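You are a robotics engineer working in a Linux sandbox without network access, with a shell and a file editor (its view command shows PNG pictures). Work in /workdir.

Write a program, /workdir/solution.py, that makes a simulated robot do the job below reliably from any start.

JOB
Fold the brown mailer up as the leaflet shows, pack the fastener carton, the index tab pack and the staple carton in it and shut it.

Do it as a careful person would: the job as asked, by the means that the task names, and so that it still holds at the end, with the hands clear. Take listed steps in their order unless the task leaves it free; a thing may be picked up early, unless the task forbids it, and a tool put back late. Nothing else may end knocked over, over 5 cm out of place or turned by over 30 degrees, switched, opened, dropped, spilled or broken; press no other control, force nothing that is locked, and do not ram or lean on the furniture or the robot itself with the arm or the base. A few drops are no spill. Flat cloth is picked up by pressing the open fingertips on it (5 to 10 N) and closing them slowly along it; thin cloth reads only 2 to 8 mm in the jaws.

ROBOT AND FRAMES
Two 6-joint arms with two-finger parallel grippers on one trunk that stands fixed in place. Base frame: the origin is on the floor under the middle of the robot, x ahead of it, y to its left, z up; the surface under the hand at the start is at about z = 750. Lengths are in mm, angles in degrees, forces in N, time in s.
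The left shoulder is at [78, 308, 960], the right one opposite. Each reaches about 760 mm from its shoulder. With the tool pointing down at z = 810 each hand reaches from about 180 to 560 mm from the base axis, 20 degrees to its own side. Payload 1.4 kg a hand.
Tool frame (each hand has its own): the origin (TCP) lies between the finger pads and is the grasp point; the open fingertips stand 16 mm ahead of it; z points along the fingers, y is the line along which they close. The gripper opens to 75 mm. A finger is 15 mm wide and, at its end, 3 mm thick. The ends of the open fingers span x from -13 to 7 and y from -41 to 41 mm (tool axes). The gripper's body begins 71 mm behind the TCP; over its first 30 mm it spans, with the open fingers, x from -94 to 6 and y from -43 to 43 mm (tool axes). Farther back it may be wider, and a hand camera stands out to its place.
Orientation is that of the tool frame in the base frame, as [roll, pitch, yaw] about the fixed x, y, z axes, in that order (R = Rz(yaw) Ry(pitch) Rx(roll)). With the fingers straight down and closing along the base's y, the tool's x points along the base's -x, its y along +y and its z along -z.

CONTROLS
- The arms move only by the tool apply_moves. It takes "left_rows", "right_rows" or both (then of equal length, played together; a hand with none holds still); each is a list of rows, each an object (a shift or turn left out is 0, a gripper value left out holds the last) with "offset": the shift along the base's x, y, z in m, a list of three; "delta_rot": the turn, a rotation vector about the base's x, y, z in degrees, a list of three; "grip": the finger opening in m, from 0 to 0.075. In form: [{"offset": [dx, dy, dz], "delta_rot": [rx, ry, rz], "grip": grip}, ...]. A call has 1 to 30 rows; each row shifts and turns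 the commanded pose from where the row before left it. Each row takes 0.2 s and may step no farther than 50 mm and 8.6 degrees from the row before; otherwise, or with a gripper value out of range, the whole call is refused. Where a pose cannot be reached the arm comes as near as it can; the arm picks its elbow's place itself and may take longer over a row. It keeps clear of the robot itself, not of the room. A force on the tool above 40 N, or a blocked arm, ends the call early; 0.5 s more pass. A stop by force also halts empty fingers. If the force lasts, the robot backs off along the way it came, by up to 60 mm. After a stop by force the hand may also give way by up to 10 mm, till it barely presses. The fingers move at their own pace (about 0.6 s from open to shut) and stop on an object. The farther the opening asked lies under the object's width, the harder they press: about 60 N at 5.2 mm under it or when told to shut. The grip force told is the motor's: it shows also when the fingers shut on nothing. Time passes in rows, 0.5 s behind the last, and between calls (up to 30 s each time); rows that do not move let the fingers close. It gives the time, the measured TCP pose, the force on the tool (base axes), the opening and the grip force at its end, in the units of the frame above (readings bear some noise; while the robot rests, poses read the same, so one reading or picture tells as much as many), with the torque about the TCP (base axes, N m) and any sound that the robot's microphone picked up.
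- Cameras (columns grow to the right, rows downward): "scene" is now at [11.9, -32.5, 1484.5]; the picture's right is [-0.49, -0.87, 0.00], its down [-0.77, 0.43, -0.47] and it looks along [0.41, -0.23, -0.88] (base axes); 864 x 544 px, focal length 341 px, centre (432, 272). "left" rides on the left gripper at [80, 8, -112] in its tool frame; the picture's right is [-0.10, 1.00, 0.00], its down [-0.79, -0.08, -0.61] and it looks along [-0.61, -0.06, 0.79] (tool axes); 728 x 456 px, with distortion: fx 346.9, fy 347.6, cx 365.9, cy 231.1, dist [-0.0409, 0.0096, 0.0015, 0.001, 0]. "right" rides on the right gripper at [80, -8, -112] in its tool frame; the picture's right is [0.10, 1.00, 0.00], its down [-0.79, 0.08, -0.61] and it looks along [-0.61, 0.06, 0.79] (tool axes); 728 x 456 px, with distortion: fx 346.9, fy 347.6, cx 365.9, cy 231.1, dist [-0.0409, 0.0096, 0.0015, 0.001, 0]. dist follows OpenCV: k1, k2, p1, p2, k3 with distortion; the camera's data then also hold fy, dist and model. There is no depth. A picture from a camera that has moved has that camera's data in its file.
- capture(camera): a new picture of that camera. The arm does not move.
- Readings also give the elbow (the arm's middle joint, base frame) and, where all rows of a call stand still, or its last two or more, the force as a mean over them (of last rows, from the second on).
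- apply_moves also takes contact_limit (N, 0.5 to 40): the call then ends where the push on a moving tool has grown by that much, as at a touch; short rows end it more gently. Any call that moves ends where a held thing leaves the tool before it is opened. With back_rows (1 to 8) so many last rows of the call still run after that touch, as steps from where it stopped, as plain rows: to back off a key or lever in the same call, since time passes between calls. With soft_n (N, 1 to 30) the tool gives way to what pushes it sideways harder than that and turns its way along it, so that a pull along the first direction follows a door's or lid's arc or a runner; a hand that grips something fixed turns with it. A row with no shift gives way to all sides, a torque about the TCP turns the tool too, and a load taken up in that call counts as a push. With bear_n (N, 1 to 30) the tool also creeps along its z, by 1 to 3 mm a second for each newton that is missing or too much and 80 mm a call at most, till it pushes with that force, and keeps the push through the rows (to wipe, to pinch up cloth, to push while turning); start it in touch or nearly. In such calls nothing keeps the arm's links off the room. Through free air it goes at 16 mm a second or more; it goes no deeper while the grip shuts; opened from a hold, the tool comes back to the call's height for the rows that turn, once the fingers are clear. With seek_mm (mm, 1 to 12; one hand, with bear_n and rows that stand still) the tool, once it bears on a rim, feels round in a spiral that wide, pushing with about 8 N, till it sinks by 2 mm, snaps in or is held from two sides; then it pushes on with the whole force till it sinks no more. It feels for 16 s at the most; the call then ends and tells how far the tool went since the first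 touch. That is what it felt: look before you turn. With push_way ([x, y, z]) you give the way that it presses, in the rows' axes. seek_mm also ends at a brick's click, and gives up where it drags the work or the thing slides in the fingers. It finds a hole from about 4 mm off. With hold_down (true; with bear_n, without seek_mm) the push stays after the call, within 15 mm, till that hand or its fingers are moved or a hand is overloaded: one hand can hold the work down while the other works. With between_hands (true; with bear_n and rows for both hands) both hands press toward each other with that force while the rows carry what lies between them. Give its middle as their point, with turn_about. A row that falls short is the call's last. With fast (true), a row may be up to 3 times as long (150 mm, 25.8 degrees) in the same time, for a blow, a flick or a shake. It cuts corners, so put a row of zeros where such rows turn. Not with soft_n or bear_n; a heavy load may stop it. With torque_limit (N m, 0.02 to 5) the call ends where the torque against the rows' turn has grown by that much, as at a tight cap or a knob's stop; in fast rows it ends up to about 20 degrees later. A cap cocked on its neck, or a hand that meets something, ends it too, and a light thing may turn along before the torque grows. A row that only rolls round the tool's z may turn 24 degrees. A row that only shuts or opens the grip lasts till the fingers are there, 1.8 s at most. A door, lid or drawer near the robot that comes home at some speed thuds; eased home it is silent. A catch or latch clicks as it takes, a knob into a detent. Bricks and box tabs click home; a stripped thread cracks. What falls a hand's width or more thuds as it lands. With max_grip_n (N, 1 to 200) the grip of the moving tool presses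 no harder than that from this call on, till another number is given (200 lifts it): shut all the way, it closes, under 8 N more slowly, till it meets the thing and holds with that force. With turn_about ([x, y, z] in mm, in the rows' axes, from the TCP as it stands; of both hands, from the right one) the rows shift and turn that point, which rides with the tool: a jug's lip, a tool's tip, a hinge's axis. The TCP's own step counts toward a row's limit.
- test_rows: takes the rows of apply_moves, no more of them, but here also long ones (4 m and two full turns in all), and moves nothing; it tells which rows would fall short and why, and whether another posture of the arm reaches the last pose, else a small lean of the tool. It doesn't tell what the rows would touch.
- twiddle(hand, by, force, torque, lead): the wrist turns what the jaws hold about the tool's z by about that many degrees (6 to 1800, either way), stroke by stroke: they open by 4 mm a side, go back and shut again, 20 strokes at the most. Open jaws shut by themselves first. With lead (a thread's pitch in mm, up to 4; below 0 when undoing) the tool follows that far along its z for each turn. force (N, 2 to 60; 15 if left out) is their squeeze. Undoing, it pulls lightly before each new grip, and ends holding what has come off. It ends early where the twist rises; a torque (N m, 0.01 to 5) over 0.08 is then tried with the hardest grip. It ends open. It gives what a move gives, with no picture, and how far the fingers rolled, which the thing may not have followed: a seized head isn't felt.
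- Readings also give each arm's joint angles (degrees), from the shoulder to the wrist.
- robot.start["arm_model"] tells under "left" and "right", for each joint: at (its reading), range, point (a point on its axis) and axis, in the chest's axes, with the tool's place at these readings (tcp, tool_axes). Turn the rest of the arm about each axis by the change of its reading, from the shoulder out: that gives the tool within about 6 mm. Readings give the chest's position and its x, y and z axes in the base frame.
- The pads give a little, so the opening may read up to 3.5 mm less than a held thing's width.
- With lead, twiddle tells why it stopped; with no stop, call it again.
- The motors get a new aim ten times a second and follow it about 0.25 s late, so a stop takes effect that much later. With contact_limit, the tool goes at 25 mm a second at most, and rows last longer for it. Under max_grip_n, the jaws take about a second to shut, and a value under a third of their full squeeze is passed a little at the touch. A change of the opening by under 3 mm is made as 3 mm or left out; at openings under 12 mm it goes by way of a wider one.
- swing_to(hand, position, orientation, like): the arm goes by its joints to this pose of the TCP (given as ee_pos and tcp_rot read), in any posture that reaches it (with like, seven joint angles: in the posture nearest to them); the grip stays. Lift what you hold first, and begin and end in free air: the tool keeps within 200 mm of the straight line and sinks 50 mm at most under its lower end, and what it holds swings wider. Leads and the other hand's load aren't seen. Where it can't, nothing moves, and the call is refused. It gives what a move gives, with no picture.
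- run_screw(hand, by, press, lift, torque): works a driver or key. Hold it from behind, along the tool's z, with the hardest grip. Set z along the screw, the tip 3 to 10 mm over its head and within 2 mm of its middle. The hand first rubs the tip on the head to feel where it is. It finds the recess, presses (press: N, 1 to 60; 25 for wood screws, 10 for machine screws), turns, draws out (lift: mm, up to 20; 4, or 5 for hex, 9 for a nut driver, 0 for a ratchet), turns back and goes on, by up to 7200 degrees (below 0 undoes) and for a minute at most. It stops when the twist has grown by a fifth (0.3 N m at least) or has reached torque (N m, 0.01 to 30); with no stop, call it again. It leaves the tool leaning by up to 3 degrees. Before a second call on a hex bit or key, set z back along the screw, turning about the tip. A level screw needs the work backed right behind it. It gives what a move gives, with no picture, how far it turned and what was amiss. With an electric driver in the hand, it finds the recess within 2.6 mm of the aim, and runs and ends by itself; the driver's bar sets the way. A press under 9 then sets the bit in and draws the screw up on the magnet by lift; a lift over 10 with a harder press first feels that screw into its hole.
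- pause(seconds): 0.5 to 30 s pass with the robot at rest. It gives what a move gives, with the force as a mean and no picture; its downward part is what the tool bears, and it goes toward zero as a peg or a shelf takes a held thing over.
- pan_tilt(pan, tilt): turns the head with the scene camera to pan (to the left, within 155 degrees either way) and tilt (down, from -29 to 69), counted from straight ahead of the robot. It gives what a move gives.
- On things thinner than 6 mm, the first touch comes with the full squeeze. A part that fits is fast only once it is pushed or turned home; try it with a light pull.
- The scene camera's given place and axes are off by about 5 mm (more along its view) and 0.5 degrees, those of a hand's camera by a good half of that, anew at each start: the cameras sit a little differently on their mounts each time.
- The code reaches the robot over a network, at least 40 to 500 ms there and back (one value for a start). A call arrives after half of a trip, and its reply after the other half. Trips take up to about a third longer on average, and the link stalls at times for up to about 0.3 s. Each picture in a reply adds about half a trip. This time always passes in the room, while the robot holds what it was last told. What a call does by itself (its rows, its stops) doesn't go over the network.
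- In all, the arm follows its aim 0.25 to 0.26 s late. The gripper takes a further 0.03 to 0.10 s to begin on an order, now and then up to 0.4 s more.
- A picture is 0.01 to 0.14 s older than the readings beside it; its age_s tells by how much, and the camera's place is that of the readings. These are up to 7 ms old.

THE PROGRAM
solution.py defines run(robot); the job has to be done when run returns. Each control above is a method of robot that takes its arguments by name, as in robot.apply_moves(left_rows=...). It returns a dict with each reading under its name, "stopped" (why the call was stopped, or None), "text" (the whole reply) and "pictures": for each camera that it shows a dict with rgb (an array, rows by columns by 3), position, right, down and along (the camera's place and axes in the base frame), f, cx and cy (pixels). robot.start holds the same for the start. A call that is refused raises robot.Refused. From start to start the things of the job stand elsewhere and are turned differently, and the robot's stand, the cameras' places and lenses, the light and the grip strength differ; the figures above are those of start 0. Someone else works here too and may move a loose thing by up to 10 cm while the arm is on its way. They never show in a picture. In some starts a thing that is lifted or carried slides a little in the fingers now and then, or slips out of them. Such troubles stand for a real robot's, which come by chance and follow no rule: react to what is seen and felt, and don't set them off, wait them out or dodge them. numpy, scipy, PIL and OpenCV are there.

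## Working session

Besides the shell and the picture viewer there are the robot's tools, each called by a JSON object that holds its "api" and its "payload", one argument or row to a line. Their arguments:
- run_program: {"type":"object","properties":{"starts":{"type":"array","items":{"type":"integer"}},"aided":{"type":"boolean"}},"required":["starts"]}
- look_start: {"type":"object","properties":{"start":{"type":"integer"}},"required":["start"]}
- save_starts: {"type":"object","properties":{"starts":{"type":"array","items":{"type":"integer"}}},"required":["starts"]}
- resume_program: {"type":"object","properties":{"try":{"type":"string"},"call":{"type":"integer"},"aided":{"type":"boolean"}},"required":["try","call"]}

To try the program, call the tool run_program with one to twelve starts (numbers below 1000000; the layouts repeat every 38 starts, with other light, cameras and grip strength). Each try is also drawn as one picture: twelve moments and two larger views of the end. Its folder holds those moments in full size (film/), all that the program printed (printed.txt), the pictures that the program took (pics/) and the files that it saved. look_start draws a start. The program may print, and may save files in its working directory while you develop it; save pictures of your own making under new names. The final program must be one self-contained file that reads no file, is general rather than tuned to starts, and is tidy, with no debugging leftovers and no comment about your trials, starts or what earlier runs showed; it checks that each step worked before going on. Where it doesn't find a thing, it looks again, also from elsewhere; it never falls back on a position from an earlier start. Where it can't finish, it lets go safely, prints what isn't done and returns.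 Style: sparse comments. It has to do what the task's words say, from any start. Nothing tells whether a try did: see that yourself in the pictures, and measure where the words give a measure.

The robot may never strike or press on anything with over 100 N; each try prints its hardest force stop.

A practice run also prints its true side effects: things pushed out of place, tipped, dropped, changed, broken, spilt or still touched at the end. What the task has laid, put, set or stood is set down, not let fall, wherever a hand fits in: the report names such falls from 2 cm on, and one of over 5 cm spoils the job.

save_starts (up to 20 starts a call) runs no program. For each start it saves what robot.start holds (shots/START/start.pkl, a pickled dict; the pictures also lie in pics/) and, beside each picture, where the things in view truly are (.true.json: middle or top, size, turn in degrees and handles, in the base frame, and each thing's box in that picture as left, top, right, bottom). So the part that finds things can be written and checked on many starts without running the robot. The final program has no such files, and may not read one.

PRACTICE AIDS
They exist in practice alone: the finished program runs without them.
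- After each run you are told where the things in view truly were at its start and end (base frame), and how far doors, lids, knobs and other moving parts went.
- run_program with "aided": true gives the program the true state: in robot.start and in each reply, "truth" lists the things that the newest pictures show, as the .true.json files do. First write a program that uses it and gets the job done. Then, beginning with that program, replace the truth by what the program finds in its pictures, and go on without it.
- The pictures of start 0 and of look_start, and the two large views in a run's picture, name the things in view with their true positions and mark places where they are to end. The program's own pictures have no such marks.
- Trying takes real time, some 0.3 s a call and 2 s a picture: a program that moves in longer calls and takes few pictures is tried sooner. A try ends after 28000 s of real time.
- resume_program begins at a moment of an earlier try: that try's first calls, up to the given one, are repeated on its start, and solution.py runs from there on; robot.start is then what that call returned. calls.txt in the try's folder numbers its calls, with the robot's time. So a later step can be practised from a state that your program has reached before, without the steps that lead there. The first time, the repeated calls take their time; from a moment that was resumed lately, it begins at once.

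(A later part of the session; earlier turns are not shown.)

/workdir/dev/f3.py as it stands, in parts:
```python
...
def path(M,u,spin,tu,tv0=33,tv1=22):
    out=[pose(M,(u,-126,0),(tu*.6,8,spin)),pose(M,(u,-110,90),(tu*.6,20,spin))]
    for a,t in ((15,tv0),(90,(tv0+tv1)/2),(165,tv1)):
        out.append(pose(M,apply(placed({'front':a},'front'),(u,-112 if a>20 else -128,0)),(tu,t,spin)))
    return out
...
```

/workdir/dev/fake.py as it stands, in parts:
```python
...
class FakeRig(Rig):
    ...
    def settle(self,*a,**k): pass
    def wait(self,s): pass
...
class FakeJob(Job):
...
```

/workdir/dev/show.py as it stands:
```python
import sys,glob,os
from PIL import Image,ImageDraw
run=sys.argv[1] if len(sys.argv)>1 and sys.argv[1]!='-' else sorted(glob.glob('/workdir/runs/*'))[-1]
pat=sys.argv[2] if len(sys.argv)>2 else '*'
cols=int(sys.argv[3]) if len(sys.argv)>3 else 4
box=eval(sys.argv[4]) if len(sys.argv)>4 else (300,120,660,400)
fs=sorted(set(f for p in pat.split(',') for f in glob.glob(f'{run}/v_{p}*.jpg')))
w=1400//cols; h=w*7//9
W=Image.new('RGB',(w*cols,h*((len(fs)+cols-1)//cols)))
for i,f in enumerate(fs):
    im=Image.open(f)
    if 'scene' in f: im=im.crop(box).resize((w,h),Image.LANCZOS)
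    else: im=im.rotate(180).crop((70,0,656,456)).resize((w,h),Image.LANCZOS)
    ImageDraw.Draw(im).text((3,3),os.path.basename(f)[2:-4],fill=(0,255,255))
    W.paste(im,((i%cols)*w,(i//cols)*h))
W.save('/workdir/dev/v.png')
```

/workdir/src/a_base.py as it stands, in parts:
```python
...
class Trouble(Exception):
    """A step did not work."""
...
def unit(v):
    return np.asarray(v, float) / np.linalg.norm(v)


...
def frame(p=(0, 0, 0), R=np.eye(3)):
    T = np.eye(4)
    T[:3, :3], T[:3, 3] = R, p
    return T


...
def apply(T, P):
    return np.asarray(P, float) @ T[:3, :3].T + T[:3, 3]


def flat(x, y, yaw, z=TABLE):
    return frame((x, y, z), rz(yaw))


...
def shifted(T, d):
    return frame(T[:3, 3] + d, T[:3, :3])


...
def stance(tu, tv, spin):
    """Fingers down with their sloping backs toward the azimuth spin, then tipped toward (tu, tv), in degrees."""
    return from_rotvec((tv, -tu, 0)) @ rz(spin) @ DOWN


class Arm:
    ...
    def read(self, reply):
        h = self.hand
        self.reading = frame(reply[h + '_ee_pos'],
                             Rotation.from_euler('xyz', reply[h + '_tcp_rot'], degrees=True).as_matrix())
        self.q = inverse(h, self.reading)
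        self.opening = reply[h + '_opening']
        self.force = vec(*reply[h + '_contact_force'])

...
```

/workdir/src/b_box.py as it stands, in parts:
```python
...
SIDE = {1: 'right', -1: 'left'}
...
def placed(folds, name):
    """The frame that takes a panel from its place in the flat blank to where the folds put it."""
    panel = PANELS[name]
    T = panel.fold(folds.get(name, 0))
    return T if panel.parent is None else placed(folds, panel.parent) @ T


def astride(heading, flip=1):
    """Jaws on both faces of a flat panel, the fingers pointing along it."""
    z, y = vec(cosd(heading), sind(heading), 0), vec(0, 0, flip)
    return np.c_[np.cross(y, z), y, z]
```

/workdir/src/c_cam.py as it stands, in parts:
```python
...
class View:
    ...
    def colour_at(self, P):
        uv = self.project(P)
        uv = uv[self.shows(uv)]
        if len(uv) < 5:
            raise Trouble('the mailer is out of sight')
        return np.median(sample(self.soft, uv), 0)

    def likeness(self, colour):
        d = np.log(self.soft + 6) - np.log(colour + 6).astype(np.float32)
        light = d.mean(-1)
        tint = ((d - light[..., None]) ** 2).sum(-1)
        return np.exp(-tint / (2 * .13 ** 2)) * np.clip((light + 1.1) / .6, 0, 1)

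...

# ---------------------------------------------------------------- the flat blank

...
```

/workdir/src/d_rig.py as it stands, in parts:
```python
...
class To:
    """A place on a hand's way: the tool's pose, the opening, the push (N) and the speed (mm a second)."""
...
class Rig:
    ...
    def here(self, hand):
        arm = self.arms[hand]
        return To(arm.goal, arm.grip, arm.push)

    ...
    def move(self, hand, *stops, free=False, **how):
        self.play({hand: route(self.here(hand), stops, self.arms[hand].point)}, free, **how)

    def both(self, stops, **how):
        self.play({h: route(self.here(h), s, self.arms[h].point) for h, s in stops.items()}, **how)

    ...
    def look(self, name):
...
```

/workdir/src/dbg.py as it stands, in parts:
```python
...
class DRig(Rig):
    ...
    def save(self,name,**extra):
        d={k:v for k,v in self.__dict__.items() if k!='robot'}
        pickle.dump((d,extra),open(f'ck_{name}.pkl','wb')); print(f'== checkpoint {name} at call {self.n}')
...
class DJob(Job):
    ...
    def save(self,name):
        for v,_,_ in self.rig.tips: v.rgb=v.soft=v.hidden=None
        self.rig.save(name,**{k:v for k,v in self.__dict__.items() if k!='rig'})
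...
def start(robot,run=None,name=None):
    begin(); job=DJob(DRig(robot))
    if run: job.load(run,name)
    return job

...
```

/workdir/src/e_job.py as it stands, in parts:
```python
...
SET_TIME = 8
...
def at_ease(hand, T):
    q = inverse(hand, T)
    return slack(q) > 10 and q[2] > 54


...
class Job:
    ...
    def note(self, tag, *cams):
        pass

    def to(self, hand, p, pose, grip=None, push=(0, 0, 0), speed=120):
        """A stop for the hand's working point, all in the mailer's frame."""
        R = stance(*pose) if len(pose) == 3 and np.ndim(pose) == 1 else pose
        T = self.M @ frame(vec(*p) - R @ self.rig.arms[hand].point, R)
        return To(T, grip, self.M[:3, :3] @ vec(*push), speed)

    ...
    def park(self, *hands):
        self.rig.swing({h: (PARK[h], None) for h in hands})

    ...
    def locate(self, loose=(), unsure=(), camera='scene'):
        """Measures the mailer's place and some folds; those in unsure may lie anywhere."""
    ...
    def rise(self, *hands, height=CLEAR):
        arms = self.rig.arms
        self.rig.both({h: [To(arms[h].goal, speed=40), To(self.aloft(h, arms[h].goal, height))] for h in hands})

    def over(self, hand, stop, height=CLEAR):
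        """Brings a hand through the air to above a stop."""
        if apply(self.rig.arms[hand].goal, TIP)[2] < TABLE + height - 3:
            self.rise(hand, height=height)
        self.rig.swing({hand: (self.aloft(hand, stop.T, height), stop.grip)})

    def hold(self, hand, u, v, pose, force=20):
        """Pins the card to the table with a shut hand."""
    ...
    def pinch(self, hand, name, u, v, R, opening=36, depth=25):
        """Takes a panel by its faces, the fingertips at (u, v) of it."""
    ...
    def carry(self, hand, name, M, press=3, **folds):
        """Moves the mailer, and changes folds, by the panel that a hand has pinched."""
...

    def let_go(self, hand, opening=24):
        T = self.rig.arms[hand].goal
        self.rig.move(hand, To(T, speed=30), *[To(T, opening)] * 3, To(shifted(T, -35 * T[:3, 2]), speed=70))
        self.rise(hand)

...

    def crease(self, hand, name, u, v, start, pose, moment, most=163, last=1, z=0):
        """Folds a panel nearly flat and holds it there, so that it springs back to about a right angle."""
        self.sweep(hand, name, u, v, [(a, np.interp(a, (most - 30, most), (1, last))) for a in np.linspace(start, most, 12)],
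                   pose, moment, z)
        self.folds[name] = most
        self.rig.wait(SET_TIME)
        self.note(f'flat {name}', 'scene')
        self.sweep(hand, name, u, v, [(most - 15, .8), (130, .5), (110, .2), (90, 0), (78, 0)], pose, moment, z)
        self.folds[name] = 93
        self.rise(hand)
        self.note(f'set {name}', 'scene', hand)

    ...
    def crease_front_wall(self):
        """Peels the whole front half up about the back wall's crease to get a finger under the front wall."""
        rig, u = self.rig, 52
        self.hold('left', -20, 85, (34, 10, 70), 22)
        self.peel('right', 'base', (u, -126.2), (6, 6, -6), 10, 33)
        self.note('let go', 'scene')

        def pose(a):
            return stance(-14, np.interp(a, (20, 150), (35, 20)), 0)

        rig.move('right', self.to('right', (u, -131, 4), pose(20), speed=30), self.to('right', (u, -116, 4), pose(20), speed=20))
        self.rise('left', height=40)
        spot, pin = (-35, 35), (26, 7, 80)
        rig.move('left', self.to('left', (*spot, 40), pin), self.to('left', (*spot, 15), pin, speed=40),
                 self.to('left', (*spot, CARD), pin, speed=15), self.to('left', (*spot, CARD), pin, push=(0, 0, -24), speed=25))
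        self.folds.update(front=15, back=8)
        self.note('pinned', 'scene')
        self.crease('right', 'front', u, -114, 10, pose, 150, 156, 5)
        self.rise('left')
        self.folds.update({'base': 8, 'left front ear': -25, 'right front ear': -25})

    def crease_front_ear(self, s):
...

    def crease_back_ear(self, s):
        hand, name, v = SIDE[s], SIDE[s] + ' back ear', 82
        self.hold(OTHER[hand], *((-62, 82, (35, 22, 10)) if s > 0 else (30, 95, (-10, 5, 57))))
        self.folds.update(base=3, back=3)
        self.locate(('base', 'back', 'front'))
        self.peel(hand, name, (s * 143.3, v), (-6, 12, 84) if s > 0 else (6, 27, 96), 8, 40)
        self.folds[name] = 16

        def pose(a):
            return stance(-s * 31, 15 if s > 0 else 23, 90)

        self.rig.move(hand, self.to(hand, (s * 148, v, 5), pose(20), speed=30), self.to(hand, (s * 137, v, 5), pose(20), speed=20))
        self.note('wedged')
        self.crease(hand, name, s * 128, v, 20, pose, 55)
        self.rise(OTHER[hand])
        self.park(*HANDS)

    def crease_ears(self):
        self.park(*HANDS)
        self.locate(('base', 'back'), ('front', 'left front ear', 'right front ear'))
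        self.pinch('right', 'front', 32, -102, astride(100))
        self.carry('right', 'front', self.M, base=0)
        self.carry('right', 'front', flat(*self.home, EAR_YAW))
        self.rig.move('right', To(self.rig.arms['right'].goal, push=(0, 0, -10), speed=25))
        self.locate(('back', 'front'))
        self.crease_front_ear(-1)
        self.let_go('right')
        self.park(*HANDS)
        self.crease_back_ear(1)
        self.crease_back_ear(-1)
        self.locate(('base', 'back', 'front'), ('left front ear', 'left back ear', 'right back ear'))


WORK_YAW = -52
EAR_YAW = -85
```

```bash
cd /workdir; python - <<'E'
import re
p='src/c_cam.py'; s=open(p).read()
old=s[s.index("    def likeness(self, colour):"):s.index("# ---------------------------------------------------------------- the flat blank")]
new='''    def likeness(self, colour, shaded=False):
        """How much each pixel looks like the card; in shade it is darker and warmer."""
        d = np.log(self.soft + 6) - np.log(colour + 6).astype(np.float32)
        light = d.mean(-1)
        tint = d - light[..., None]
        like = np.exp(-(tint ** 2).sum(-1) / (2 * .13 ** 2)) * np.clip((light + 1.1) / .6, 0, 1)
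        if shaded:
            warm = np.exp(-((tint - (.13, 0, -.13)) ** 2).sum(-1) / (2 * .09 ** 2))
            like = np.maximum(like, warm * np.interp(light, (-1.55, -1.25, -.6, -.3), (0, 1, 1, 0)))
        return like.astype(np.float32)

    def learn_card(self, colour):
        self.log, self.like = np.log(self.soft + 6), self.likeness(colour, shaded=True)


'''
open(p,'w').write(s.replace(old,new))
p='src/e_job.py'; s=open(p).read()
s=s.replace("(6, 6, -6), 10, 33)","(6, 6, -6), 10, 38)").replace("most=163","most=157")
old=s[s.index("    def crease_back_ear(self, s):"):s.index("WORK_YAW = -52")]
new='''    def crease_back_ear(self, s):
        """The back wall's crease has kept a slight bend, so a fingertip fits under the ear's far corner."""
        rig, hand, name, v = self.rig, SIDE[s], SIDE[s] + ' back ear', 102

        def pose(a):
            return stance(-s * np.interp(a, (20, 160), (35, 25)), 8, 90 if s > 0 else 80)

        rig.arms[hand].point = TIP
        self.over(hand, self.to(hand, (s * 156, v, 0), pose(0), 0))
        rig.move(hand, self.to(hand, (s * 156, v, 12), pose(0), speed=90))
        rig.settle(hand)
        rig.move(hand, self.to(hand, (s * 154, v, 1), pose(0), push=(0, 0, -2), speed=18),
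                 self.to(hand, (s * 137, v, 1), pose(0), push=(-1.5 * s, 0, -1), speed=18))
        self.note('wedged')
        self.crease(hand, name, s * 130, v, 10, pose, 55, z=-3)

    def crease_ears(self):
        self.park(*HANDS)
        self.locate(('base', 'back', 'left front ear', 'right front ear'), ('front',))
        self.hold('right', 45, 25, (0, 6, 0), 16)
        self.crease_back_ear(-1)
        self.rise('right')
        self.park(*HANDS)
        self.folds['base'] = self.folds['back']
        self.locate(('base', 'back', 'front'))
        self.pinch('right', 'front', 32, -102, astride(100))
        self.carry('right', 'front', self.M, base=0)
        self.carry('right', 'front', flat(*self.home, EAR_YAW))
        self.press('right', 10)
        self.locate(('back', 'front'))
        self.crease_front_ear(-1)
        self.let_go('right')
        self.park(*HANDS)
        self.folds['base'] = self.folds['back']
        self.locate(('base', 'back', 'front'))
        self.pinch('left', 'front', -50, -102, astride(60))
        self.carry('left', 'front', self.M, base=0)
        self.press('left', 10)
        self.locate(('back', 'front'))
        self.crease_front_ear(1)
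        self.crease_back_ear(1)
        self.carry('left', 'front', flat(*self.home, SIDE_YAW))
        self.let_go('left')
        self.park(*HANDS)
        self.folds['base'] = self.folds['back']

    def raise_back_wall(self):
        """Turns the back wall up by its right ear, in two grasps, and keeps hold of it."""
        name = 'right back ear'
        for _ in range(4):
            self.locate(('base', 'front'), ('back', name))
            B = self.folds['back']
            spot = 89.9 + 22, np.interp(B, (10, 40), (85, 92))
            p = self.spot(name, *spot)[0] + (0, 0, 25)
            lean = next((a for a in range(-12, 10, 2) if at_ease('right', self.to('right', p, (0, a, 90)).T)), 10)
            self.pinch('right', name, *spot, astride(180 - lean + B - self.folds['base']), opening=30)
            goal = min(B - self.folds['base'] + 48 - lean, 94)
            self.carry('right', name, self.M, base=0)
            self.carry('right', name, self.M, press=5, back=goal if goal < 80 else 94)
            self.note('raised', 'scene')
            if goal >= 80:
                self.press('right', 12)
                self.folds['back'] = 92
                self.locate(('back', 'front'))
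                return
            self.rig.wait(SET_TIME)
            self.let_go('right')
            self.park('right')
            self.folds['back'] = .55 * goal + 4
        raise Trouble('the back wall does not come up')

    def roll_side(self, s):
        """Stands an outer wall up, rolls the inner wall over the ears and squeezes its tabs into their slots."""
        rig, hand, holder = self.rig, SIDE[s], SIDE[-s]
        outer, top, inner = (f'{hand} {part}' for part in ('outer', 'top', 'inner'))
        rig.arms[hand].point = TIP
        v = 4

        def finger(p, tu, tv, opening=0, push=(0, 0, 0), speed=50):
            """A stop for the tip of the finger that is nearer to the box's middle."""
            R = stance(-s * tu, tv, 90)
            return self.to(hand, p + (opening / 2 + 1.5) * R[:, 1] * np.sign(s * R[0, 1]), R, opening, push, speed)

        def on_wall(a, rolled, tu, tv, opening, force):
            T = placed({outer: a, top: rolled / 2, inner: rolled / 2}, inner)
            return finger(apply(T, (s * 220, v, -1.5)), tu, tv, opening, force * T[:3, 2])

        held = rig.here(holder)
        edge = self.M @ frame((-s * 93, 0, 0))
        tilted = edge @ frame(R=ry(-s * 4.5)) @ inv(edge) @ held.T
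        self.over(hand, finger(vec(s * 254, v, 0), 33, 10))
        rig.both({hand: [finger(vec(s * 254, v, 14), 33, 10, speed=90)], holder: [To(tilted, push=held.push / 2, speed=15)]})
        rig.settle(hand)
        self.note('tilted', 'scene')
        rig.move(hand, finger(vec(s * 250, v, 4), 33, 10, speed=25), finger(vec(s * 222, v, 4), 33, 10, speed=25))
        rig.move(holder, To(held.T, push=held.push, speed=15))
        self.note('wedged', 'scene')
        rig.move(hand, *[on_wall(a, min(a, 12), np.interp(a, (0, 90), (33, 24)), np.interp(a, (0, 70), (10, 32)), 0, 1.2)
                         for a in np.linspace(8, 90, 8)])
        self.folds.update({outer: 90, top: 6, inner: 6})
        self.note('upright', 'scene')
        for part in (((30, 23, 30), (50, 22, 65), (70, 20, 72), (90, 17, 67)), ((110, 13, 62), (130, 9, 52), (150, 4, 38)), ((165, 0, 26), (180, 0, 13))):
            rig.move(hand, *[on_wall(90, rolled, tu, 33, opening, 2.3 * (rolled < 140)) for rolled, tu, opening in part])
            self.folds.update({top: part[-1][0] / 2, inner: part[-1][0] / 2})
            self.note('rolled', 'scene')
        T = rig.arms[hand].goal
        rig.move(hand, *[To(T, 0)] * 6)
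        self.note('squeezed', 'scene', hand)


'''
s=s.replace(old,new)+'SIDE_YAW = -93\n'
s=s.replace('''    def let_go(self''','''    def press(self, hand, force):
        self.rig.move(hand, To(self.rig.arms[hand].goal, push=(0, 0, -force), speed=25))

    def let_go(self''')
open(p,'w').write(s)
E
cd dev; cat > f1.py <<'E'
from fake import *
for X,e in ((391,3),(365,-3)):
    print('==',X); j=FakeJob(X,WORK_YAW+e); j.panels=X>380
    j.crease_front_wall(); j.crease_ears(); j.raise_back_wall(); j.roll_side(-1); j.note('end')
E
python f1.py
```

```text
== 391
  pinned: rtab=14 [r:front 2 z-1] [r:right front ear 6 z-9]
  wedged:  [l:left back ear -1 z8]
  pinched front: lJ=10j3
  flat right front ear: lJ=12j3 [r:front 2 z-25]
  wedged: rJ=3j3 [r:right back ear -1 z8]
  flat right back ear: rJ=9j3
  pinched right back ear: rJ=12j4 [r:right back ear -1 z4]
  pinched right back ear: rJ=8j4 [r:lid -1 z-44] [r:right wing -1 z-45]
  raised:  [r:lid -1 z-44] [r:right front ear 5 z-21] [r:right wing -1 z-45]
  tilted: rroom=25 [r:lid 0 z-45] [r:right wing 1 z-45]
  wedged: rroom=25 [r:lid 0 z-45] [r:right front ear 5 z-21] [r:right wing 1 z-45]
  upright:  [r:lid 0 z-45] [r:right front ear 5 z-21] [r:right wing 1 z-45]
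  rolled:  [l:lid -1 z-44] [l:flap -1 z-53] [l:left wing -1 z-45] [r:lid 0 z-45] [r:right front ear 5 z-21] [r:right wing 1 z-45]
  rolled:  [l:lid -1 z-45] [l:left wing -1 z-45] [r:lid 0 z-45] [r:right front ear 5 z-21] [r:right wing 1 z-45]
  rolled:  [l:lid -1 z-45] [l:left front ear 1 z-1] [l:left wing -1 z-45] [l:left top 1 z-17] [r:lid 0 z-45] [r:right front ear 5 z-21] [r:right wing 1 z-45]
  squeezed:  [l:lid -1 z-45] [l:left front ear -1 z3] [l:left back ear -1 z8] [l:left wing -1 z-45] [l:left top -1 z-45] [l:left inner -1 z3] [r:lid 0 z-45] [r:right front ear 5 z-21] [r:right wing 1 z-45]
== 365
  let go: rroom=22
  pinned: rroom=18 rtab=14 lroom=25
  pinched right back ear: rJ=11j4
  pinched right back ear: rJ=12j4
  tilted: rroom=6
  wedged: rroom=6
```

```bash
cd /workdir; python - <<'E'
p='src/e_job.py'; s=open(p).read()
s=s.replace("spot = 89.9 + 22, np.interp(B, (10, 40), (85, 92))","spot = np.interp(B, (10, 40), (110, 117)), np.interp(B, (10, 40), (85, 90))")
s=s.replace("        v = 4\n","        v = -2\n").replace("on_wall(90, rolled, tu, 33,","on_wall(90, rolled, tu, 34,")
s=s.replace("""        self.press('left', 10)
""","""        self.carry('left', 'front', flat(*self.home, SIDE_YAW))
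        self.press('left', 10)
""").replace("""        self.carry('left', 'front', flat(*self.home, SIDE_YAW))
        self.let_go('left')""","""        self.let_go('left')""")
s=s.replace("(35, 25)), 8, 90 if s > 0 else 80)","(33, 25)), 13 if s > 0 else 8, 90 if s > 0 else 80)")
open(p,'w').write(s)
E
cd dev; python f1.py | cut -c1-150
cat > ../solution.py <<'E'
import sys; sys.path.insert(0,'/workdir/src')
from dbg import *
def run(robot):
    job=start(robot,'030_start38','placed'); job.home=(388,-232)
    c=job.rig.look('scene').colour_at(apply(job.M,BLANK_FACE)); job.colours={'scene':c}
    job.crease_front_wall(); job.save('front'); job.crease_ears(); job.note('done','scene'); job.save('ears')
    job.raise_back_wall(); job.save('back'); job.roll_side(-1); job.save('left')
E
```

```text
== 391
  pinned: rtab=14 [r:front 2 z-1] [r:right front ear 6 z-9]
  wedged:  [l:left back ear -1 z8]
  pinched front: lJ=10j3
  flat right front ear: lJ=12j3 [l:front -1 z3] [r:front 2 z-25]
  set right front ear:  [l:front -1 z3]
  wedged:  [l:front -1 z3] [r:right back ear -1 z8]
  flat right back ear:  [l:front -1 z3]
  set right back ear:  [l:front -1 z3]
  pinched right back ear:  [r:right back ear -1 z-9]
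  pinched right back ear: rJ=9j4 [r:lid -1 z-45] [r:right back ear -1 z4] [r:right wing 0 z-45]
  raised:  [r:lid -1 z-45] [r:right front ear 2 z-21] [r:right back ear -1 z3] [r:right wing 0 z-45]
  tilted: rroom=21 [r:lid 4 z-45] [r:right front ear 3 z-21] [r:right wing 4 z-45]
  wedged: rroom=21 [r:lid 4 z-45] [r:right front ear 2 z-21] [r:right wing 5 z-45]
  upright:  [r:lid 4 z-45] [r:right front ear 2 z-21] [r:right wing 5 z-45]
  rolled:  [l:lid 2 z-45] [l:flap 2 z-45] [l:left wing 2 z-44] [r:lid 4 z-45] [r:right front ear 2 z-21] [r:right wing 5 z-45]
  rolled:  [l:lid 5 z-45] [l:left wing 4 z-45] [r:lid 4 z-45] [r:right front ear 2 z-21] [r:right wing 5 z-45]
  rolled:  [l:lid 5 z-45] [l:left front ear 1 z-1] [l:left back ear 1 z3] [l:left wing 5 z-45] [l:left top 1 z-17] [r:lid 4 z-45] [r:right front ear 2
  squeezed:  [l:lid 5 z-45] [l:left front ear -1 z8] [l:left back ear -1 z8] [l:left wing 5 z-45] [l:left top -1 z-17] [l:left inner -1 z3] [r:lid 4 z
== 365
  let go: rroom=22
  pinned: rroom=18 rtab=14 lroom=25
  pinched right back ear: rJ=11j4
  tilted: rroom=2
  wedged: rroom=2
```

{"api": "resume_program", "payload": {
  "try": "030_start38",
  "call": 74,
  "aided": true
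}}

```text
start 38: the program crashed; ended at 575 s after 153 calls; force stops 0; side effects: none; picture: runs/038_start38/film.png
truly, at the start (base frame, mm): brown mailer middle [455.0, -299.0, 751.0], turned -12.0 degrees; fastener carton middle [379.0, 147.0, 766.0], turned -94.0 degrees; brown mailer inside top [456.0, -295.0, 753.0], turned -12.0 degrees; index tab pack middle [464.0, 147.0, 766.0], turned -90.0 degrees; staple carton middle [549.0, 147.0, 766.0], turned -87.0 degrees; brown mailer left outer wall middle [330.0, -272.0, 751.0], turned to -0.0 degrees (shut 90.0, open 0.0); brown mailer left wall top middle [293.0, -264.0, 751.0], turned to -0.0 degrees (shut 90.0, open 0.0); brown mailer left back ear middle [362.0, -186.0, 751.0], turned to 0.0 degrees (shut 90.0, open 0.0); brown mailer left inner wall middle [257.0, -255.0, 751.0], turned to -0.0 degrees (shut 90.0, open 0.0); brown mailer left front ear middle [323.0, -363.0, 751.0], turned to -0.0 degrees (shut 90.0, open 0.0); brown mailer left lid wing middle [390.0, -98.0, 751.0], turned to 0.0 degrees (shut 90.0, open 0.0); brown mailer back wall middle [475.0, -209.0, 751.0], turned to -0.0 degrees (shut 90.0, open 0.0); brown mailer front wall middle [435.0, -389.0, 751.0], turned to 0.0 degrees (shut 90.0, open 0.0); brown mailer lid middle [495.0, -121.0, 751.0], turned to 0.0 degrees (shut 90.0, open 0.0); brown mailer right back ear middle [588.0, -236.0, 751.0], turned to 0.0 degrees (shut 90.0, open 0.0); brown mailer right outer wall middle [580.0, -327.0, 751.0], turned to -0.0 degrees (shut 90.0, open 0.0)
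truly, at the end (base frame, mm): brown mailer middle [356.0, -216.0, 774.0], turned -97.0 degrees; fastener carton middle [379.0, 147.0, 766.0], turned -94.0 degrees; brown mailer inside top [360.0, -216.0, 774.0], turned -97.0 degrees; index tab pack middle [464.0, 147.0, 766.0], turned -90.0 degrees; staple carton middle [549.0, 147.0, 766.0], turned -87.0 degrees; brown mailer right inner wall middle [331.0, -417.0, 775.0], turned to 0.0 degrees (shut 90.0, open 0.0); brown mailer right wall top middle [336.0, -380.0, 774.0], turned to -0.1 degrees (shut 90.0, open 0.0); brown mailer right front ear middle [327.0, -305.0, 818.0], turned to 84.9 degrees (shut 90.0, open 0.0); brown mailer right outer wall middle [340.0, -343.0, 774.0], turned to 0.5 degrees (shut 90.0, open 0.0); brown mailer front wall middle [315.0, -211.0, 828.0], turned to 87.5 degrees (shut 90.0, open 0.0); brown mailer right back ear middle [430.0, -322.0, 777.0], turned to 76.0 degrees (shut 90.0, open 0.0); brown mailer right lid wing middle [519.0, -345.0, 752.0], turned to 0.0 degrees (shut 90.0, open 0.0); brown mailer back wall middle [443.0, -227.0, 752.0], turned to 23.1 degrees (shut 90.0, open 0.0); brown mailer left front ear middle [349.0, -127.0, 818.0], turned to 95.7 degrees (shut 90.0, open 0.0); brown mailer lid middle [533.0, -238.0, 752.0], turned to -1.2 degrees (shut 90.0, open 0.0); brown mailer left back ear middle [453.0, -138.0, 778.0], turned to 91.2 degrees (shut 90.0, open 0.0)
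truly, parts that move: brown mailer left outer wall turns from 90 (shut) to 0 (open) degrees: -0 at the start, -0 to 4.1 on the way, 0.5 at the end; brown mailer left wall top turns from 90 (shut) to 0 (open) degrees: -0 at the start, -0 to -0 on the way, -0 at the end; brown mailer left back ear turns from 90 (shut) to 0 (open) degrees: 0 at the start, -0.1 to 153.6 on the way, 91.2 at the end; brown mailer left inner wall turns from 90 (shut) to 0 (open) degrees: -0 at the start, -0 to -0 on the way, -0 at the end; brown mailer left front ear turns from 90 (shut) to 0 (open) degrees: -0 at the start, -53.7 to 161.3 on the way, 95.7 at the end; brown mailer left lid wing turns from 90 (shut) to 0 (open) degrees: 0 at the start, 0 to 0.1 on the way, 0.1 at the end; brown mailer back wall turns from 90 (shut) to 0 (open) degrees: -0 at the start, -0 to 60.2 on the way, 23.1 at the end; brown mailer front wall turns from 90 (shut) to 0 (open) degrees: 0 at the start, 0 to 153.7 on the way, 87.5 at the end
Traceback (most recent call last):
  File "solution.py", line 7, in run
    job.raise_back_wall(); job.save('back'); job.roll_side(-1); job.save('left')
    ~~~~~~~~~~~~~~~~~~~^^
  File "/workdir/src/e_job.py", line 408, in raise_back_wall
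    raise Trouble('the back wall does not come up')
a_base.Trouble: the back wall does not come up
```

```bash
cd /workdir; dev/o
```

```text
#77 191s hold left: M=411,-229,752 -50 t0   L[-29.7  78.6  -8.9]o0
#84 206s peeled 2.4: M=420,-223,783 -50 t34 F=8.5 B=33.5 lo=4.1 ro=3.6  L[-29.   72.8  -9.5]o0 R[ 54.3 -86.4 111.7]o40
#87 212s let go: M=412,-230,758 -50 t7 F=0.3 B=6.6 lo=1.3 ro=1.2  L[-29.5  79.4  -9.8]o0 R[  50.4 -134.7    8.6]o40
#91 223s pinned: M=412,-230,752 -50 t0 F=14.3 B=8.1 lo=0.7 ro=0.7  L[-42.9  31.1 -10.7]o0 R[  58.3 -115.4    4.5]o40
#94 238s flat front: M=412,-230,751 -50 t0 F=153.7 B=8.1 lfe=-53.7 rfe=-48.4  L[-42.8  31.  -11. ]o0 R[ 58.2 -11.6  25.5]o40
#98 243s set front: M=412,-230,751 -50 t0 F=91.1 B=8.1 lfe=-28.9 rfe=-25.9  L[-43.   30.7 -11.1]o0 R[ 57.1 -68.7  89.3]o40
== checkpoint front at call 99
#101 253s located [ 402.1 -234. ] -50.6 base=7.9(1/1) back=7.8(0/0) left front ear=-28.2(5/9) right front ear=-25.6(30/31) front=90.7(67/71) [359 389]: M=413,-230,760 -50 t9 F=91.1 B=8.7 lfe=-28.9 rfe=-25.9 
#103 261s hold right: M=412,-230,751 -50 t0 F=91.0 B=9.1 rfe=-25.9  R[45.3 24.8 -0.6]o0
#107 272s wedged: M=412,-230,751 -50 t0 F=91.0 B=9.1 rfe=-25.9  L[-147.2  103.8   -0.8]o0 R[45.3 24.8 -0.7]o0
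#110 284s flat left back ear: M=412,-230,751 -50 t0 F=91.0 B=6.9 rfe=-25.9 lbe=153.5 L=-0.5  L[-53.1 102.2  27.3]o0 R[45.4 24.9 -0.6]o0
#114 289s set left back ear: M=412,-230,751 -50 t0 F=91.0 B=5.6 rfe=-25.9 lbe=91.6 L=-0.6  L[-98.6  97.1  98.4]o0 R[45.4 24.9 -0.6]o0
#117 298s located [ 401.8 -233.9] -50.7 base=5.7(3/4) back=5.8(0/0) front=89.9(67/70) [384 421]: M=413,-230,758 -50 t6 F=91.0 B=6.4 lfe=-28.9 rfe=-25.9 
#120 306s pinched front: M=416,-227,757 -50 t6 F=89.2 B=6.5 lfe=-28.9 rfe=-25.9 lbe=91.6  R[ 32.5 -51.2  55.3]o2
#124 311s located [ 390.7 -230.5] -84.6 back=5.9(2/2) front=86.8(54/72) [348 446]: M=401,-227,752 -84 t0 F=89.0 B=7.2 lfe=-28.9 rfe=-25.9 lbe=91.4  R[ 36.4 -61.1  42.6]o2
#129 333s flat left front ear: M=403,-228,751 -85 t0 F=88.9 B=7.3 lfe=161.3 rfe=-25.9 lbe=91.4  L[-50.7 -39.2  45.2]o0 R[ 36.  -60.4  42.5]o2
#133 338s set left front ear: M=403,-228,751 -85 t0 F=88.9 B=7.3 lfe=96.1 rfe=-25.9 lbe=91.4  L[-101.5  -19.3   96.9]o0 R[ 36.  -60.4  42.5]o2
#137 349s located [ 392.7 -231.3] -85.8 base=6.5(1/1) back=6.4(3/3) front=86.9(82/87) [420 469]: M=404,-228,758 -85 t7 F=88.9 B=7.4 lfe=96.1 rfe=-25.9 
#143 363s pinched front: M=404,-228,758 -85 t6 F=86.9 B=7.4 lfe=96.1 rfe=-25.9 lbe=91.4  L[-51.2 -54.4  55.8]o2
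#147 369s located [ 381.8 -237.9] -93.3 back=6.7(0/3) front=85.0(56/87) [285 468]: M=391,-234,752 -92 t1 F=87.7 B=7.8 lfe=96.1 rfe=-25.9 lo=0.6 ro=0.4  L[-54.4 -63.9  40. ]o2
#152 389s flat right front ear: M=390,-231,752 -93 t0 F=87.9 B=7.9 lfe=96.1 rfe=156.9 lo=0.6 ro=0.4  L[-57.1 -64.   39.6]o2 R[ 54.2 -44.2  38.1]o0
#156 394s set right front ear: M=390,-231,751 -93 t0 F=88.0 B=7.9 lfe=96.1 rfe=93.5 lbe=91.4 lo=0.6 ro=0.3  L[-57.4 -64.1  39.6]o2 R[106.4 -17.4  98.2]o0
#161 406s wedged: M=390,-230,751 -93 t0 F=88.0 B=7.9 lfe=96.1 rfe=93.4 lbe=91.4 lo=0.6 ro=0.3  L[-57.9 -64.   39.7]o2 R[139.6 103.1   1.5]o0
#164 418s flat right back ear: M=392,-227,751 -92 t0 F=88.4 B=5.5 lfe=96.1 rfe=93.4 lbe=91.4 rbe=146.7 lo=0.6 ro=0.3 L=-1.3  L[-59.7 -63.2  39.7]o2 R[55.9 96.4 24.1]o0
#168 423s set right back ear: M=392,-227,751 -92 t0 F=88.4 B=5.7 lfe=96.1 rfe=93.4 lbe=91.4 rbe=86.8 lo=0.6 ro=0.3  L[-59.8 -63.2  39.7]o2 R[104.3  98.7  98.8]o0
#172 434s done: M=392,-227,757 -92 t6 F=88.7 B=6.6 lfe=96.1 rfe=93.4 lbe=91.4 rbe=86.8 lo=0.5 ro=0.3 
== checkpoint ears at call 172
#173 434s located [ 382.1 -229.6] -93.2 base=5.5(2/2) front=86.7(93/99) back=5.3(16/18) right back ear=85.9(41/43) [447 526]: M=392,-227,757 -92 t6 F=88.7 B=6.6 lfe=96.1 rfe=93.4 lbe=91.4 rbe=86.8 ro=0.3 
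#179 447s pinched right back ear: M=392,-225,757 -92 t6 F=88.7 B=6.6 rfe=93.4 lbe=91.3 rbe=85.7 ro=1.2 L=-1.0  R[91.  86.1 19.4]o2
#182 453s raised: M=383,-224,752 -92 t0 F=88.6 B=57.0 lfe=96.0 rfe=93.4 lbe=91.3 rbe=85.1 L=-1.1  R[89.8 44.9 35.4]o2
#187 471s located [ 370.9 -226.5] -94.1 base=19.9(2/2) front=87.2(95/100) back=19.7(17/18) right back ear=83.3(42/43) [437 512]: M=384,-224,772 -93 t20 F=88.8 B=21.1 lfe=96.0 rfe=92.5 lbe=91.3 rbe=84.9 ro=0.6 
#193 484s pinched right back ear: M=384,-223,772 -93 t20 F=88.8 B=21.2 rfe=92.5 lbe=91.2 rbe=83.1 ro=0.5 L=-1.4  R[91.7 84.8 22.2]o2
#196 488s raised: M=369,-220,751 -94 t0 F=88.8 B=59.3 lfe=95.9 rfe=92.5 lbe=91.2 rbe=82.2 ro=0.3 L=-1.4  R[91.3 41.  37.3]o2
#201 506s located [ 357.4 -223.8] -95.1 base=21.3(2/2) front=83.4(93/99) back=21.1(17/19) right back ear=80.2(41/43) [431 515]: M=371,-221,773 -94 t22 F=87.7 B=22.6 lfe=95.9 rfe=86.2 lbe=91.2 rbe=82.0 ro=0.6 
#207 519s pinched right back ear: M=371,-221,773 -94 t22 F=87.7 B=22.6 rfe=86.2 lbe=91.2 rbe=79.6 ro=0.6 L=-1.1  R[93.8 86.9 24.1]o2
#210 523s raised: M=360,-219,752 -94 t0 F=87.7 B=59.6 lfe=95.9 rfe=86.2 lbe=91.2 rbe=79.5 ro=0.4 L=-1.1  R[93.7 42.2 38.8]o2
#215 542s located [ 348.6 -221. ] -96.2 base=21.4(35/36) front=42.4(0/0) back=21.3(18/20) right back ear=77.7(43/43) [382 484]: M=362,-219,773 -95 t22 F=87.7 B=22.8 lfe=95.8 rfe=85.6 lbe=91.2 rbe=79.4 ro=0.7 L=-1.3 
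#220 553s pinched right back ear: M=363,-216,774 -96 t23 F=87.7 B=23.1 rfe=85.6 lbe=91.2 rbe=77.3 ro=0.6 L=-1.1 T=0.3  R[93.5 81.7 22. ]o2
#223 557s raised: M=354,-216,752 -96 t0 F=87.7 B=60.1 lfe=95.8 rfe=85.6 lbe=91.2 rbe=76.2 L=-0.4 T=0.3  R[94.7 43.4 34.7]o2
  File "solution.py", line 7, in run
    job.raise_back_wall(); job.save('back'); job.roll_side(-1); job.save('left')
    ~~~~~~~~~~~~~~~~~~~^^
  File "/workdir/src/e_job.py", line 408, in raise_back_wall
    raise Trouble('the back wall does not come up')
a_base.Trouble: the back wall does not come up
```

```bash
cd /workdir; python - <<'E'
p='src/e_job.py'; s=open(p).read()
old=s[s.index("    def raise_back_wall(self):"):s.index("    def roll_side(self, s):")]
new='''    def raise_back_wall(self):
        """Turns the back wall up by its right ear and keeps hold of it; the last part twists the ear in the fingers."""
        rig, name, arm = self.rig, 'right back ear', self.rig.arms['right']
        self.locate(('base', 'back', 'front', name))
        self.hold('left', -30, -5, (20, 32, 90), 22)
        self.locate(('back', name))
        p = self.spot(name, 115, 99)[0] + (0, 0, 25)
        lean = next((a for a in range(-12, 10, 2) if at_ease('right', self.to('right', p, (0, a, 90)).T)), 10)
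        self.pinch('right', name, 115, 99, astride(180 - lean + self.folds['back']), opening=30)
        self.carry('right', name, self.M, press=0, back=self.folds['back'] + 41 - lean)
        self.note('raised', 'scene')
        T, (start, _) = arm.goal, self.spot(name, 127, 108)
        stops = []
        for a in np.linspace(self.folds['back'], 94, 6):
            p = apply(placed({**self.folds, 'back': a}, name), (127, 108, 0))
            pull = 9 * unit(np.cross((1, 0, 0), p - PANELS['back'].pivot)) + (0, 0, -3)
            stops.append(To(shifted(T, self.M[:3, :3] @ (p - start)), push=self.M[:3, :3] @ pull, speed=20))
        rig.move('right', *stops)
        self.note('pulled', 'scene')
        self.press('right', 12)
        self.folds['back'] = 92
        self.rise('left')
        self.park('left')
        self.locate(('back', 'front', 'lid'))

'''
s=s.replace(old,new)
s=s.replace("self.crease(hand, name, s * 130, v, 10, pose, 55, z=-3)","self.crease(hand, name, s * 130, v, 10, pose, 55, 165, z=-3)").replace("most=157","most=158")
s=s.replace("""        self.let_go('left')""","""        self.carry('left', 'front', self.M, press=8, front=97)
        self.folds['front'] = 91
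        self.let_go('left')""")
open(p,'w').write(s)
E
cd dev; python f1.py | cut -c1-150 | tail -16
cat > ../solution.py <<'E'
import sys; sys.path.insert(0,'/workdir/src')
from dbg import *
def run(robot):
    job=start(robot,'038_start38','ears')
    job.raise_back_wall(); job.save('back'); job.roll_side(-1); job.save('left')
E
```

```text
  tilted: hh=4@13/62 rroom=5 [r:lid -1 z-49] [r:right front ear 4 z-13] [r:right wing -1 z-45]
  wedged:  [r:lid -1 z-49] [r:right front ear 3 z-13] [r:right back ear -1 z8] [r:right wing -1 z-45]
  upright:  [r:lid -1 z-49] [r:right front ear 3 z-13] [r:right wing -1 z-45]
  rolled:  [l:lid 2 z-45] [l:flap 2 z-45] [l:left wing 2 z-44] [r:lid -1 z-49] [r:right front ear 3 z-13] [r:right wing -1 z-45]
  rolled:  [l:lid 5 z-45] [l:left wing 4 z-45] [r:lid -1 z-49] [r:right front ear 3 z-13] [r:right wing -1 z-45]
  rolled:  [l:lid 5 z-45] [l:left front ear 1 z8] [l:left back ear 1 z3] [l:left wing 5 z-45] [l:left top 1 z-17] [r:lid -1 z-49] [r:right front ear 3
  squeezed:  [l:lid 5 z-45] [l:left front ear -1 z8] [l:left back ear -1 z8] [l:left wing 5 z-45] [l:left top -1 z-17] [l:left inner -1 z3] [r:lid -1 
== 365
  let go: rroom=22
  pinned: rroom=18 rtab=14 lroom=25
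  hold left: lroom=-6
  pinched right back ear: rJ=10j4
  raised: hh=22@9/12
  pulled: hh=17@12/14 rroom=-7
  tilted: hh=5@13/62 rroom=-7 lroom=3
  wedged: rroom=3
```

{"api": "resume_program", "payload": {
  "try": "038_start38",
  "call": 172,
  "aided": true
}}

```text
start 38: the program crashed; ended at 445 s after 3 calls; force stops 0; side effects: mailer left front ear is still touched; picture: runs/039_start38/film.png
truly, at the start (base frame, mm): brown mailer middle [455.0, -299.0, 751.0], turned -12.0 degrees; fastener carton middle [379.0, 147.0, 766.0], turned -94.0 degrees; brown mailer inside top [456.0, -295.0, 753.0], turned -12.0 degrees; index tab pack middle [464.0, 147.0, 766.0], turned -90.0 degrees; staple carton middle [549.0, 147.0, 766.0], turned -87.0 degrees; brown mailer left outer wall middle [330.0, -272.0, 751.0], turned to -0.0 degrees (shut 90.0, open 0.0); brown mailer left wall top middle [293.0, -264.0, 751.0], turned to -0.0 degrees (shut 90.0, open 0.0); brown mailer left back ear middle [362.0, -186.0, 751.0], turned to 0.0 degrees (shut 90.0, open 0.0); brown mailer left inner wall middle [257.0, -255.0, 751.0], turned to -0.0 degrees (shut 90.0, open 0.0); brown mailer left front ear middle [323.0, -363.0, 751.0], turned to -0.0 degrees (shut 90.0, open 0.0); brown mailer left lid wing middle [390.0, -98.0, 751.0], turned to 0.0 degrees (shut 90.0, open 0.0); brown mailer back wall middle [475.0, -209.0, 751.0], turned to -0.0 degrees (shut 90.0, open 0.0); brown mailer front wall middle [435.0, -389.0, 751.0], turned to 0.0 degrees (shut 90.0, open 0.0); brown mailer lid middle [495.0, -121.0, 751.0], turned to 0.0 degrees (shut 90.0, open 0.0); brown mailer right back ear middle [588.0, -236.0, 751.0], turned to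 0.0 degrees (shut 90.0, open 0.0); brown mailer right outer wall middle [580.0, -327.0, 751.0], turned to -0.0 degrees (shut 90.0, open 0.0)
truly, at the end (base frame, mm): brown mailer middle [392.0, -227.0, 752.0], turned -92.0 degrees; fastener carton middle [379.0, 147.0, 766.0], turned -94.0 degrees; brown mailer inside top [396.0, -227.0, 753.0], turned -92.0 degrees; index tab pack middle [464.0, 147.0, 766.0], turned -90.0 degrees; staple carton middle [549.0, 147.0, 766.0], turned -87.0 degrees; brown mailer left front ear middle [365.0, -138.0, 784.0], turned to 94.7 degrees (shut 90.0, open 0.0); brown mailer front wall middle [336.0, -225.0, 786.0], turned to 92.0 degrees (shut 90.0, open 0.0); brown mailer left outer wall middle [397.0, -99.0, 752.0], turned to 0.1 degrees (shut 90.0, open 0.0); brown mailer back wall middle [484.0, -230.0, 755.0], turned to 6.4 degrees (shut 90.0, open 0.0); brown mailer right front ear middle [358.0, -314.0, 784.0], turned to 93.4 degrees (shut 90.0, open 0.0); brown mailer left wall top middle [398.0, -61.0, 752.0], turned to 0.0 degrees (shut 90.0, open 0.0); brown mailer right back ear middle [476.0, -321.0, 780.0], turned to 86.8 degrees (shut 90.0, open 0.0); brown mailer right outer wall middle [387.0, -355.0, 752.0], turned to 0.0 degrees (shut 90.0, open 0.0); brown mailer left inner wall middle [399.0, -24.0, 752.0], turned to 0.0 degrees (shut 90.0, open 0.0); brown mailer lid middle [574.0, -234.0, 763.0], turned to -1.4 degrees (shut 90.0, open 0.0); brown mailer left lid wing middle [578.0, -126.0, 763.0], turned to 0.1 degrees (shut 90.0, open 0.0)
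truly, parts that move: brown mailer left outer wall turns from 90 (shut) to 0 (open) degrees: -0 at the start, -0 to 4.1 on the way, 0.1 at the end; brown mailer left wall top turns from 90 (shut) to 0 (open) degrees: -0 at the start, -0 to -0 on the way, 0 at the end; brown mailer left back ear turns from 90 (shut) to 0 (open) degrees: 0 at the start, -0.1 to 153.6 on the way, 91.4 at the end; brown mailer left inner wall turns from 90 (shut) to 0 (open) degrees: -0 at the start, -0 to -0 on the way, 0 at the end; brown mailer left front ear turns from 90 (shut) to 0 (open) degrees: -0 at the start, -53.7 to 161.3 on the way, 94.7 at the end; brown mailer left lid wing turns from 90 (shut) to 0 (open) degrees: 0 at the start, 0 to 0.1 on the way, 0.1 at the end; brown mailer back wall turns from 90 (shut) to 0 (open) degrees: -0 at the start, -0 to 33.5 on the way, 6.4 at the end; brown mailer front wall turns from 90 (shut) to 0 (open) degrees: 0 at the start, 0 to 153.7 on the way, 92 at the end
Traceback (most recent call last):
  File "solution.py", line 5, in run
    job.raise_back_wall(); job.save('back'); job.roll_side(-1); job.save('left')
    ~~~~~~~~~~~~~~~~~~~^^
  File "/workdir/src/e_job.py", line 391, in raise_back_wall
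    self.hold('left', -30, -5, (20, 32, 90), 22)
    ~~~~~~~~~^^^^^^^^^^^^^^^^^^^^^^^^^^^^^^^^^^^
  File "/workdir/src/e_job.py", line 208, in hold
    self.rig.move(hand, self.to(hand, (u, v, 22), pose), self.to(hand, (u, v, CARD), pose, speed=25),
    ~~~~~~~~~~~~~^^^^^^^^^^^^^^^^^^^^^^^^^^^^^^^^^^^^^^^^^^^^^^^^^^^^^^^^^^^^^^^^^^^^^^^^^^^^^^^^^^^^
  File "/workdir/src/d_rig.py", line 96, in move
    self.play({hand: route(self.here(hand), stops, self.arms[hand].point)}, free, **how)
    ~~~~~~~~~^^^^^^^^^^^^^^^^^^^^^^^^^^^^^^^^^^^^^^^^^^^^^^^^^^^^^^^^^^^^^^^^^^^^^^^^^^^
  File "/workdir/src/d_rig.py", line 58, in play
    self.send(plans, **how)
    ~~~~~~~~~^^^^^^^^^^^^^^
  File "/workdir/src/d_rig.py", line 89, in send
    raise Trouble(f"the arm was stopped ({reply['stopped'] or 'out of reach'})")
a_base.Trouble: the arm was stopped (stopped in row 17 (left hand): the arm was blocked (hand on something outside); the commanded pose is now the measured one)
```

```bash
cd /workdir; dev/o; python dev/show.py - '*' 4
```

```text
#173 434s located [ 382.1 -229.7] -93.2 base=5.5(2/2) back=5.2(16/18) front=86.9(93/99) right back ear=86.6(40/43) [445 526]: M=392,-227,757 -92 t6 F=88.7 B=6.6 lfe=96.1 rfe=93.4 lbe=91.4 rbe=86.8 ro=0.3 
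   !! 175 stops so far: 1 stopped in row 17 (left hand): the arm was blocked (hand on something outside); the commanded pose is now the measured one
  File "solution.py", line 5, in run
    job.raise_back_wall(); job.save('back'); job.roll_side(-1); job.save('left')
    ~~~~~~~~~~~~~~~~~~~^^
  File "/workdir/src/e_job.py", line 391, in raise_back_wall
    self.hold('left', -30, -5, (20, 32, 90), 22)
    ~~~~~~~~~^^^^^^^^^^^^^^^^^^^^^^^^^^^^^^^^^^^
  File "/workdir/src/e_job.py", line 208, in hold
    self.rig.move(hand, self.to(hand, (u, v, 22), pose), self.to(hand, (u, v, CARD), pose, speed=25),Traceback (most recent call last):
    fh = fp.fileno()
         ^^^^^^^^^
AttributeError: '_idat' object has no attribute 'fileno'

During handling of the above exception, another exception occurred:

Traceback (most recent call last):
  File "/workdir/dev/show.py", line 16, in <module>
    W.save('/workdir/dev/v.png')
    ~~~~~~^^^^^^^^^^^^^^^^^^^^^^
ValueError: cannot write empty image
```

View /workdir/dev/v.png

```bash
cd /workdir; ls runs/039_start38/film; cat runs/039_start38/calls.txt | tail -4 | cut -c1-300; python - <<'E'
from PIL import Image
import glob
f=sorted(glob.glob('runs/039_start38/film/*'))
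im=Image.open('runs/039_start38/film.png'); print(im.size)
w,h=im.size; im.crop((0,int(h*.55),w,h)).resize((1200,int(h*.45*1200/w))).save('dev/v.png')
E
```

```text
00_179s.png
01_206s.png
02_218s.png
03_253s.png
04_268s.png
05_301s.png
06_319s.png
07_355s.png
08_374s.png
09_418s.png
10_434s.png
11_445s.png
172 433.9 s capture
173 434.4 s capture
174 440.4 s apply_moves
175 445.1 s apply_moves
(1280, 1000)
```

View /workdir/dev/v.png

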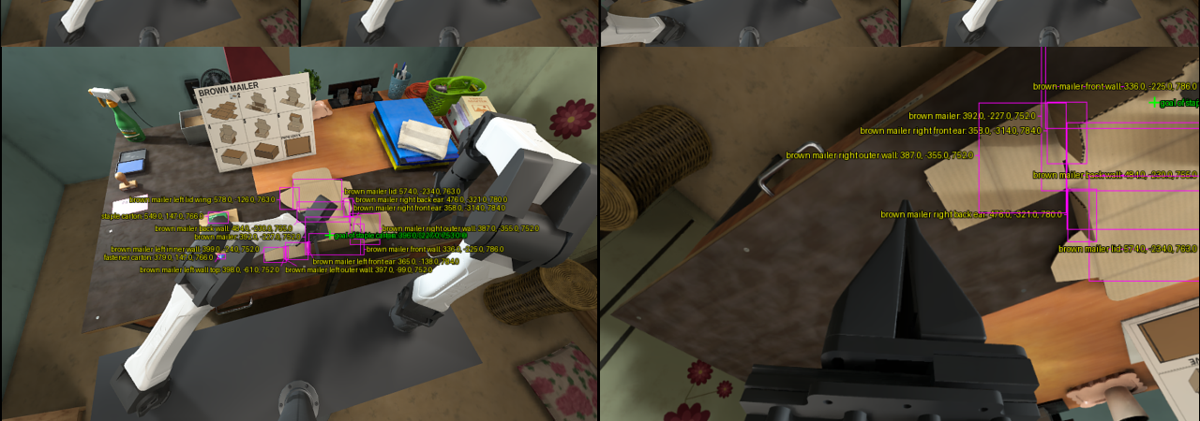

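```bash
cd /workdir; python - <<'E'
p='src/e_job.py'; s=open(p).read()
old=s[s.index("    def raise_back_wall(self):"):s.index("    def roll_side(self, s):")]
new='''    def raise_back_wall(self):
        """Turns the back wall up by its right ear and keeps hold of it; the last part twists the ear in the fingers."""
        rig, name, arm = self.rig, 'right back ear', self.rig.arms['right']
        self.locate(('base', 'back', 'front', name))
        p = self.spot(name, 118, 96)[0] + (0, 0, 25)
        lean = next((a for a in range(-14, 10, 2) if at_ease('right', self.to('right', p, (0, a, 90)).T)), 10)
        self.pinch('right', name, 118, 96, astride(180 - lean + self.folds['back'] - self.folds['base']), opening=30)
        self.carry('right', name, self.M, base=0)
        self.carry('right', name, shifted(self.M, (20, 0, 0)), press=5, back=43 - lean)
        self.note('raised', 'scene')
        T, (start, _) = arm.goal, self.spot(name, 128, 106)
        stops = [To(T, push=self.M[:3, :3] @ (0, -6, -18), speed=25)]
        for a in np.linspace(self.folds['back'], 94, 5)[1:]:
            p = apply(placed({**self.folds, 'back': a}, name), (128, 106, 0))
            push = (0, np.interp(a, (70, 94), (-6, -2)), -18)
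            stops.append(To(shifted(T, self.M[:3, :3] @ (p - start)), push=self.M[:3, :3] @ push, speed=20))
        rig.move('right', *stops)
        self.note('pulled', 'scene')
        self.press('right', 12)
        self.folds['back'] = 92
        self.locate(('back', 'front', 'lid'))

'''
s=s.replace(old,new)
open(p,'w').write(s)
E
cd dev; python f1.py | cut -c1-170 | grep -v "flat\|set\|pinned"; sed -i 's/^W=Image.new/if not fs: sys.exit()\nW=Image.new/' show.py
```

```text
== 391
  wedged:  [l:left back ear -1 z8]
  pinched front: lJ=10j3
  wedged:  [l:front -1 z3] [r:right back ear -1 z8]
  pinched right back ear: lJ=12j3
  pulled: rroom=-1 [r:right front ear -1 z-13]
  tilted: rroom=12 [r:lid 5 z-45] [r:right front ear 2 z-9] [r:right wing 6 z-45]
  wedged:  [r:lid 5 z-45] [r:right front ear -1 z-13] [r:right back ear -1 z8] [r:right wing 6 z-45]
  upright:  [r:lid 5 z-45] [r:right front ear -1 z-13] [r:right wing 6 z-45]
  rolled:  [l:lid 2 z-45] [l:flap 2 z-45] [l:left wing 2 z-44] [r:lid 5 z-45] [r:right front ear -1 z-13] [r:right wing 6 z-45]
  rolled:  [l:lid 5 z-45] [l:left wing 4 z-45] [r:lid 5 z-45] [r:right front ear -1 z-13] [r:right wing 6 z-45]
  rolled:  [l:lid 5 z-45] [l:left front ear 1 z8] [l:left back ear 1 z3] [l:left wing 5 z-45] [l:left outer 3 z-9] [l:left top 1 z-17] [r:lid 5 z-45] [r:right front ear -
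  squeezed:  [l:lid 5 z-45] [l:left front ear -1 z8] [l:left back ear -1 z8] [l:left wing 5 z-45] [l:left top -1 z-17] [l:left inner -1 z3] [r:lid 5 z-45] [r:right front 
== 365
  let go: rroom=22
  pinched right back ear: rJ=11j4
  pulled: rroom=-7
  tilted: rroom=-7
  wedged: rroom=14
```

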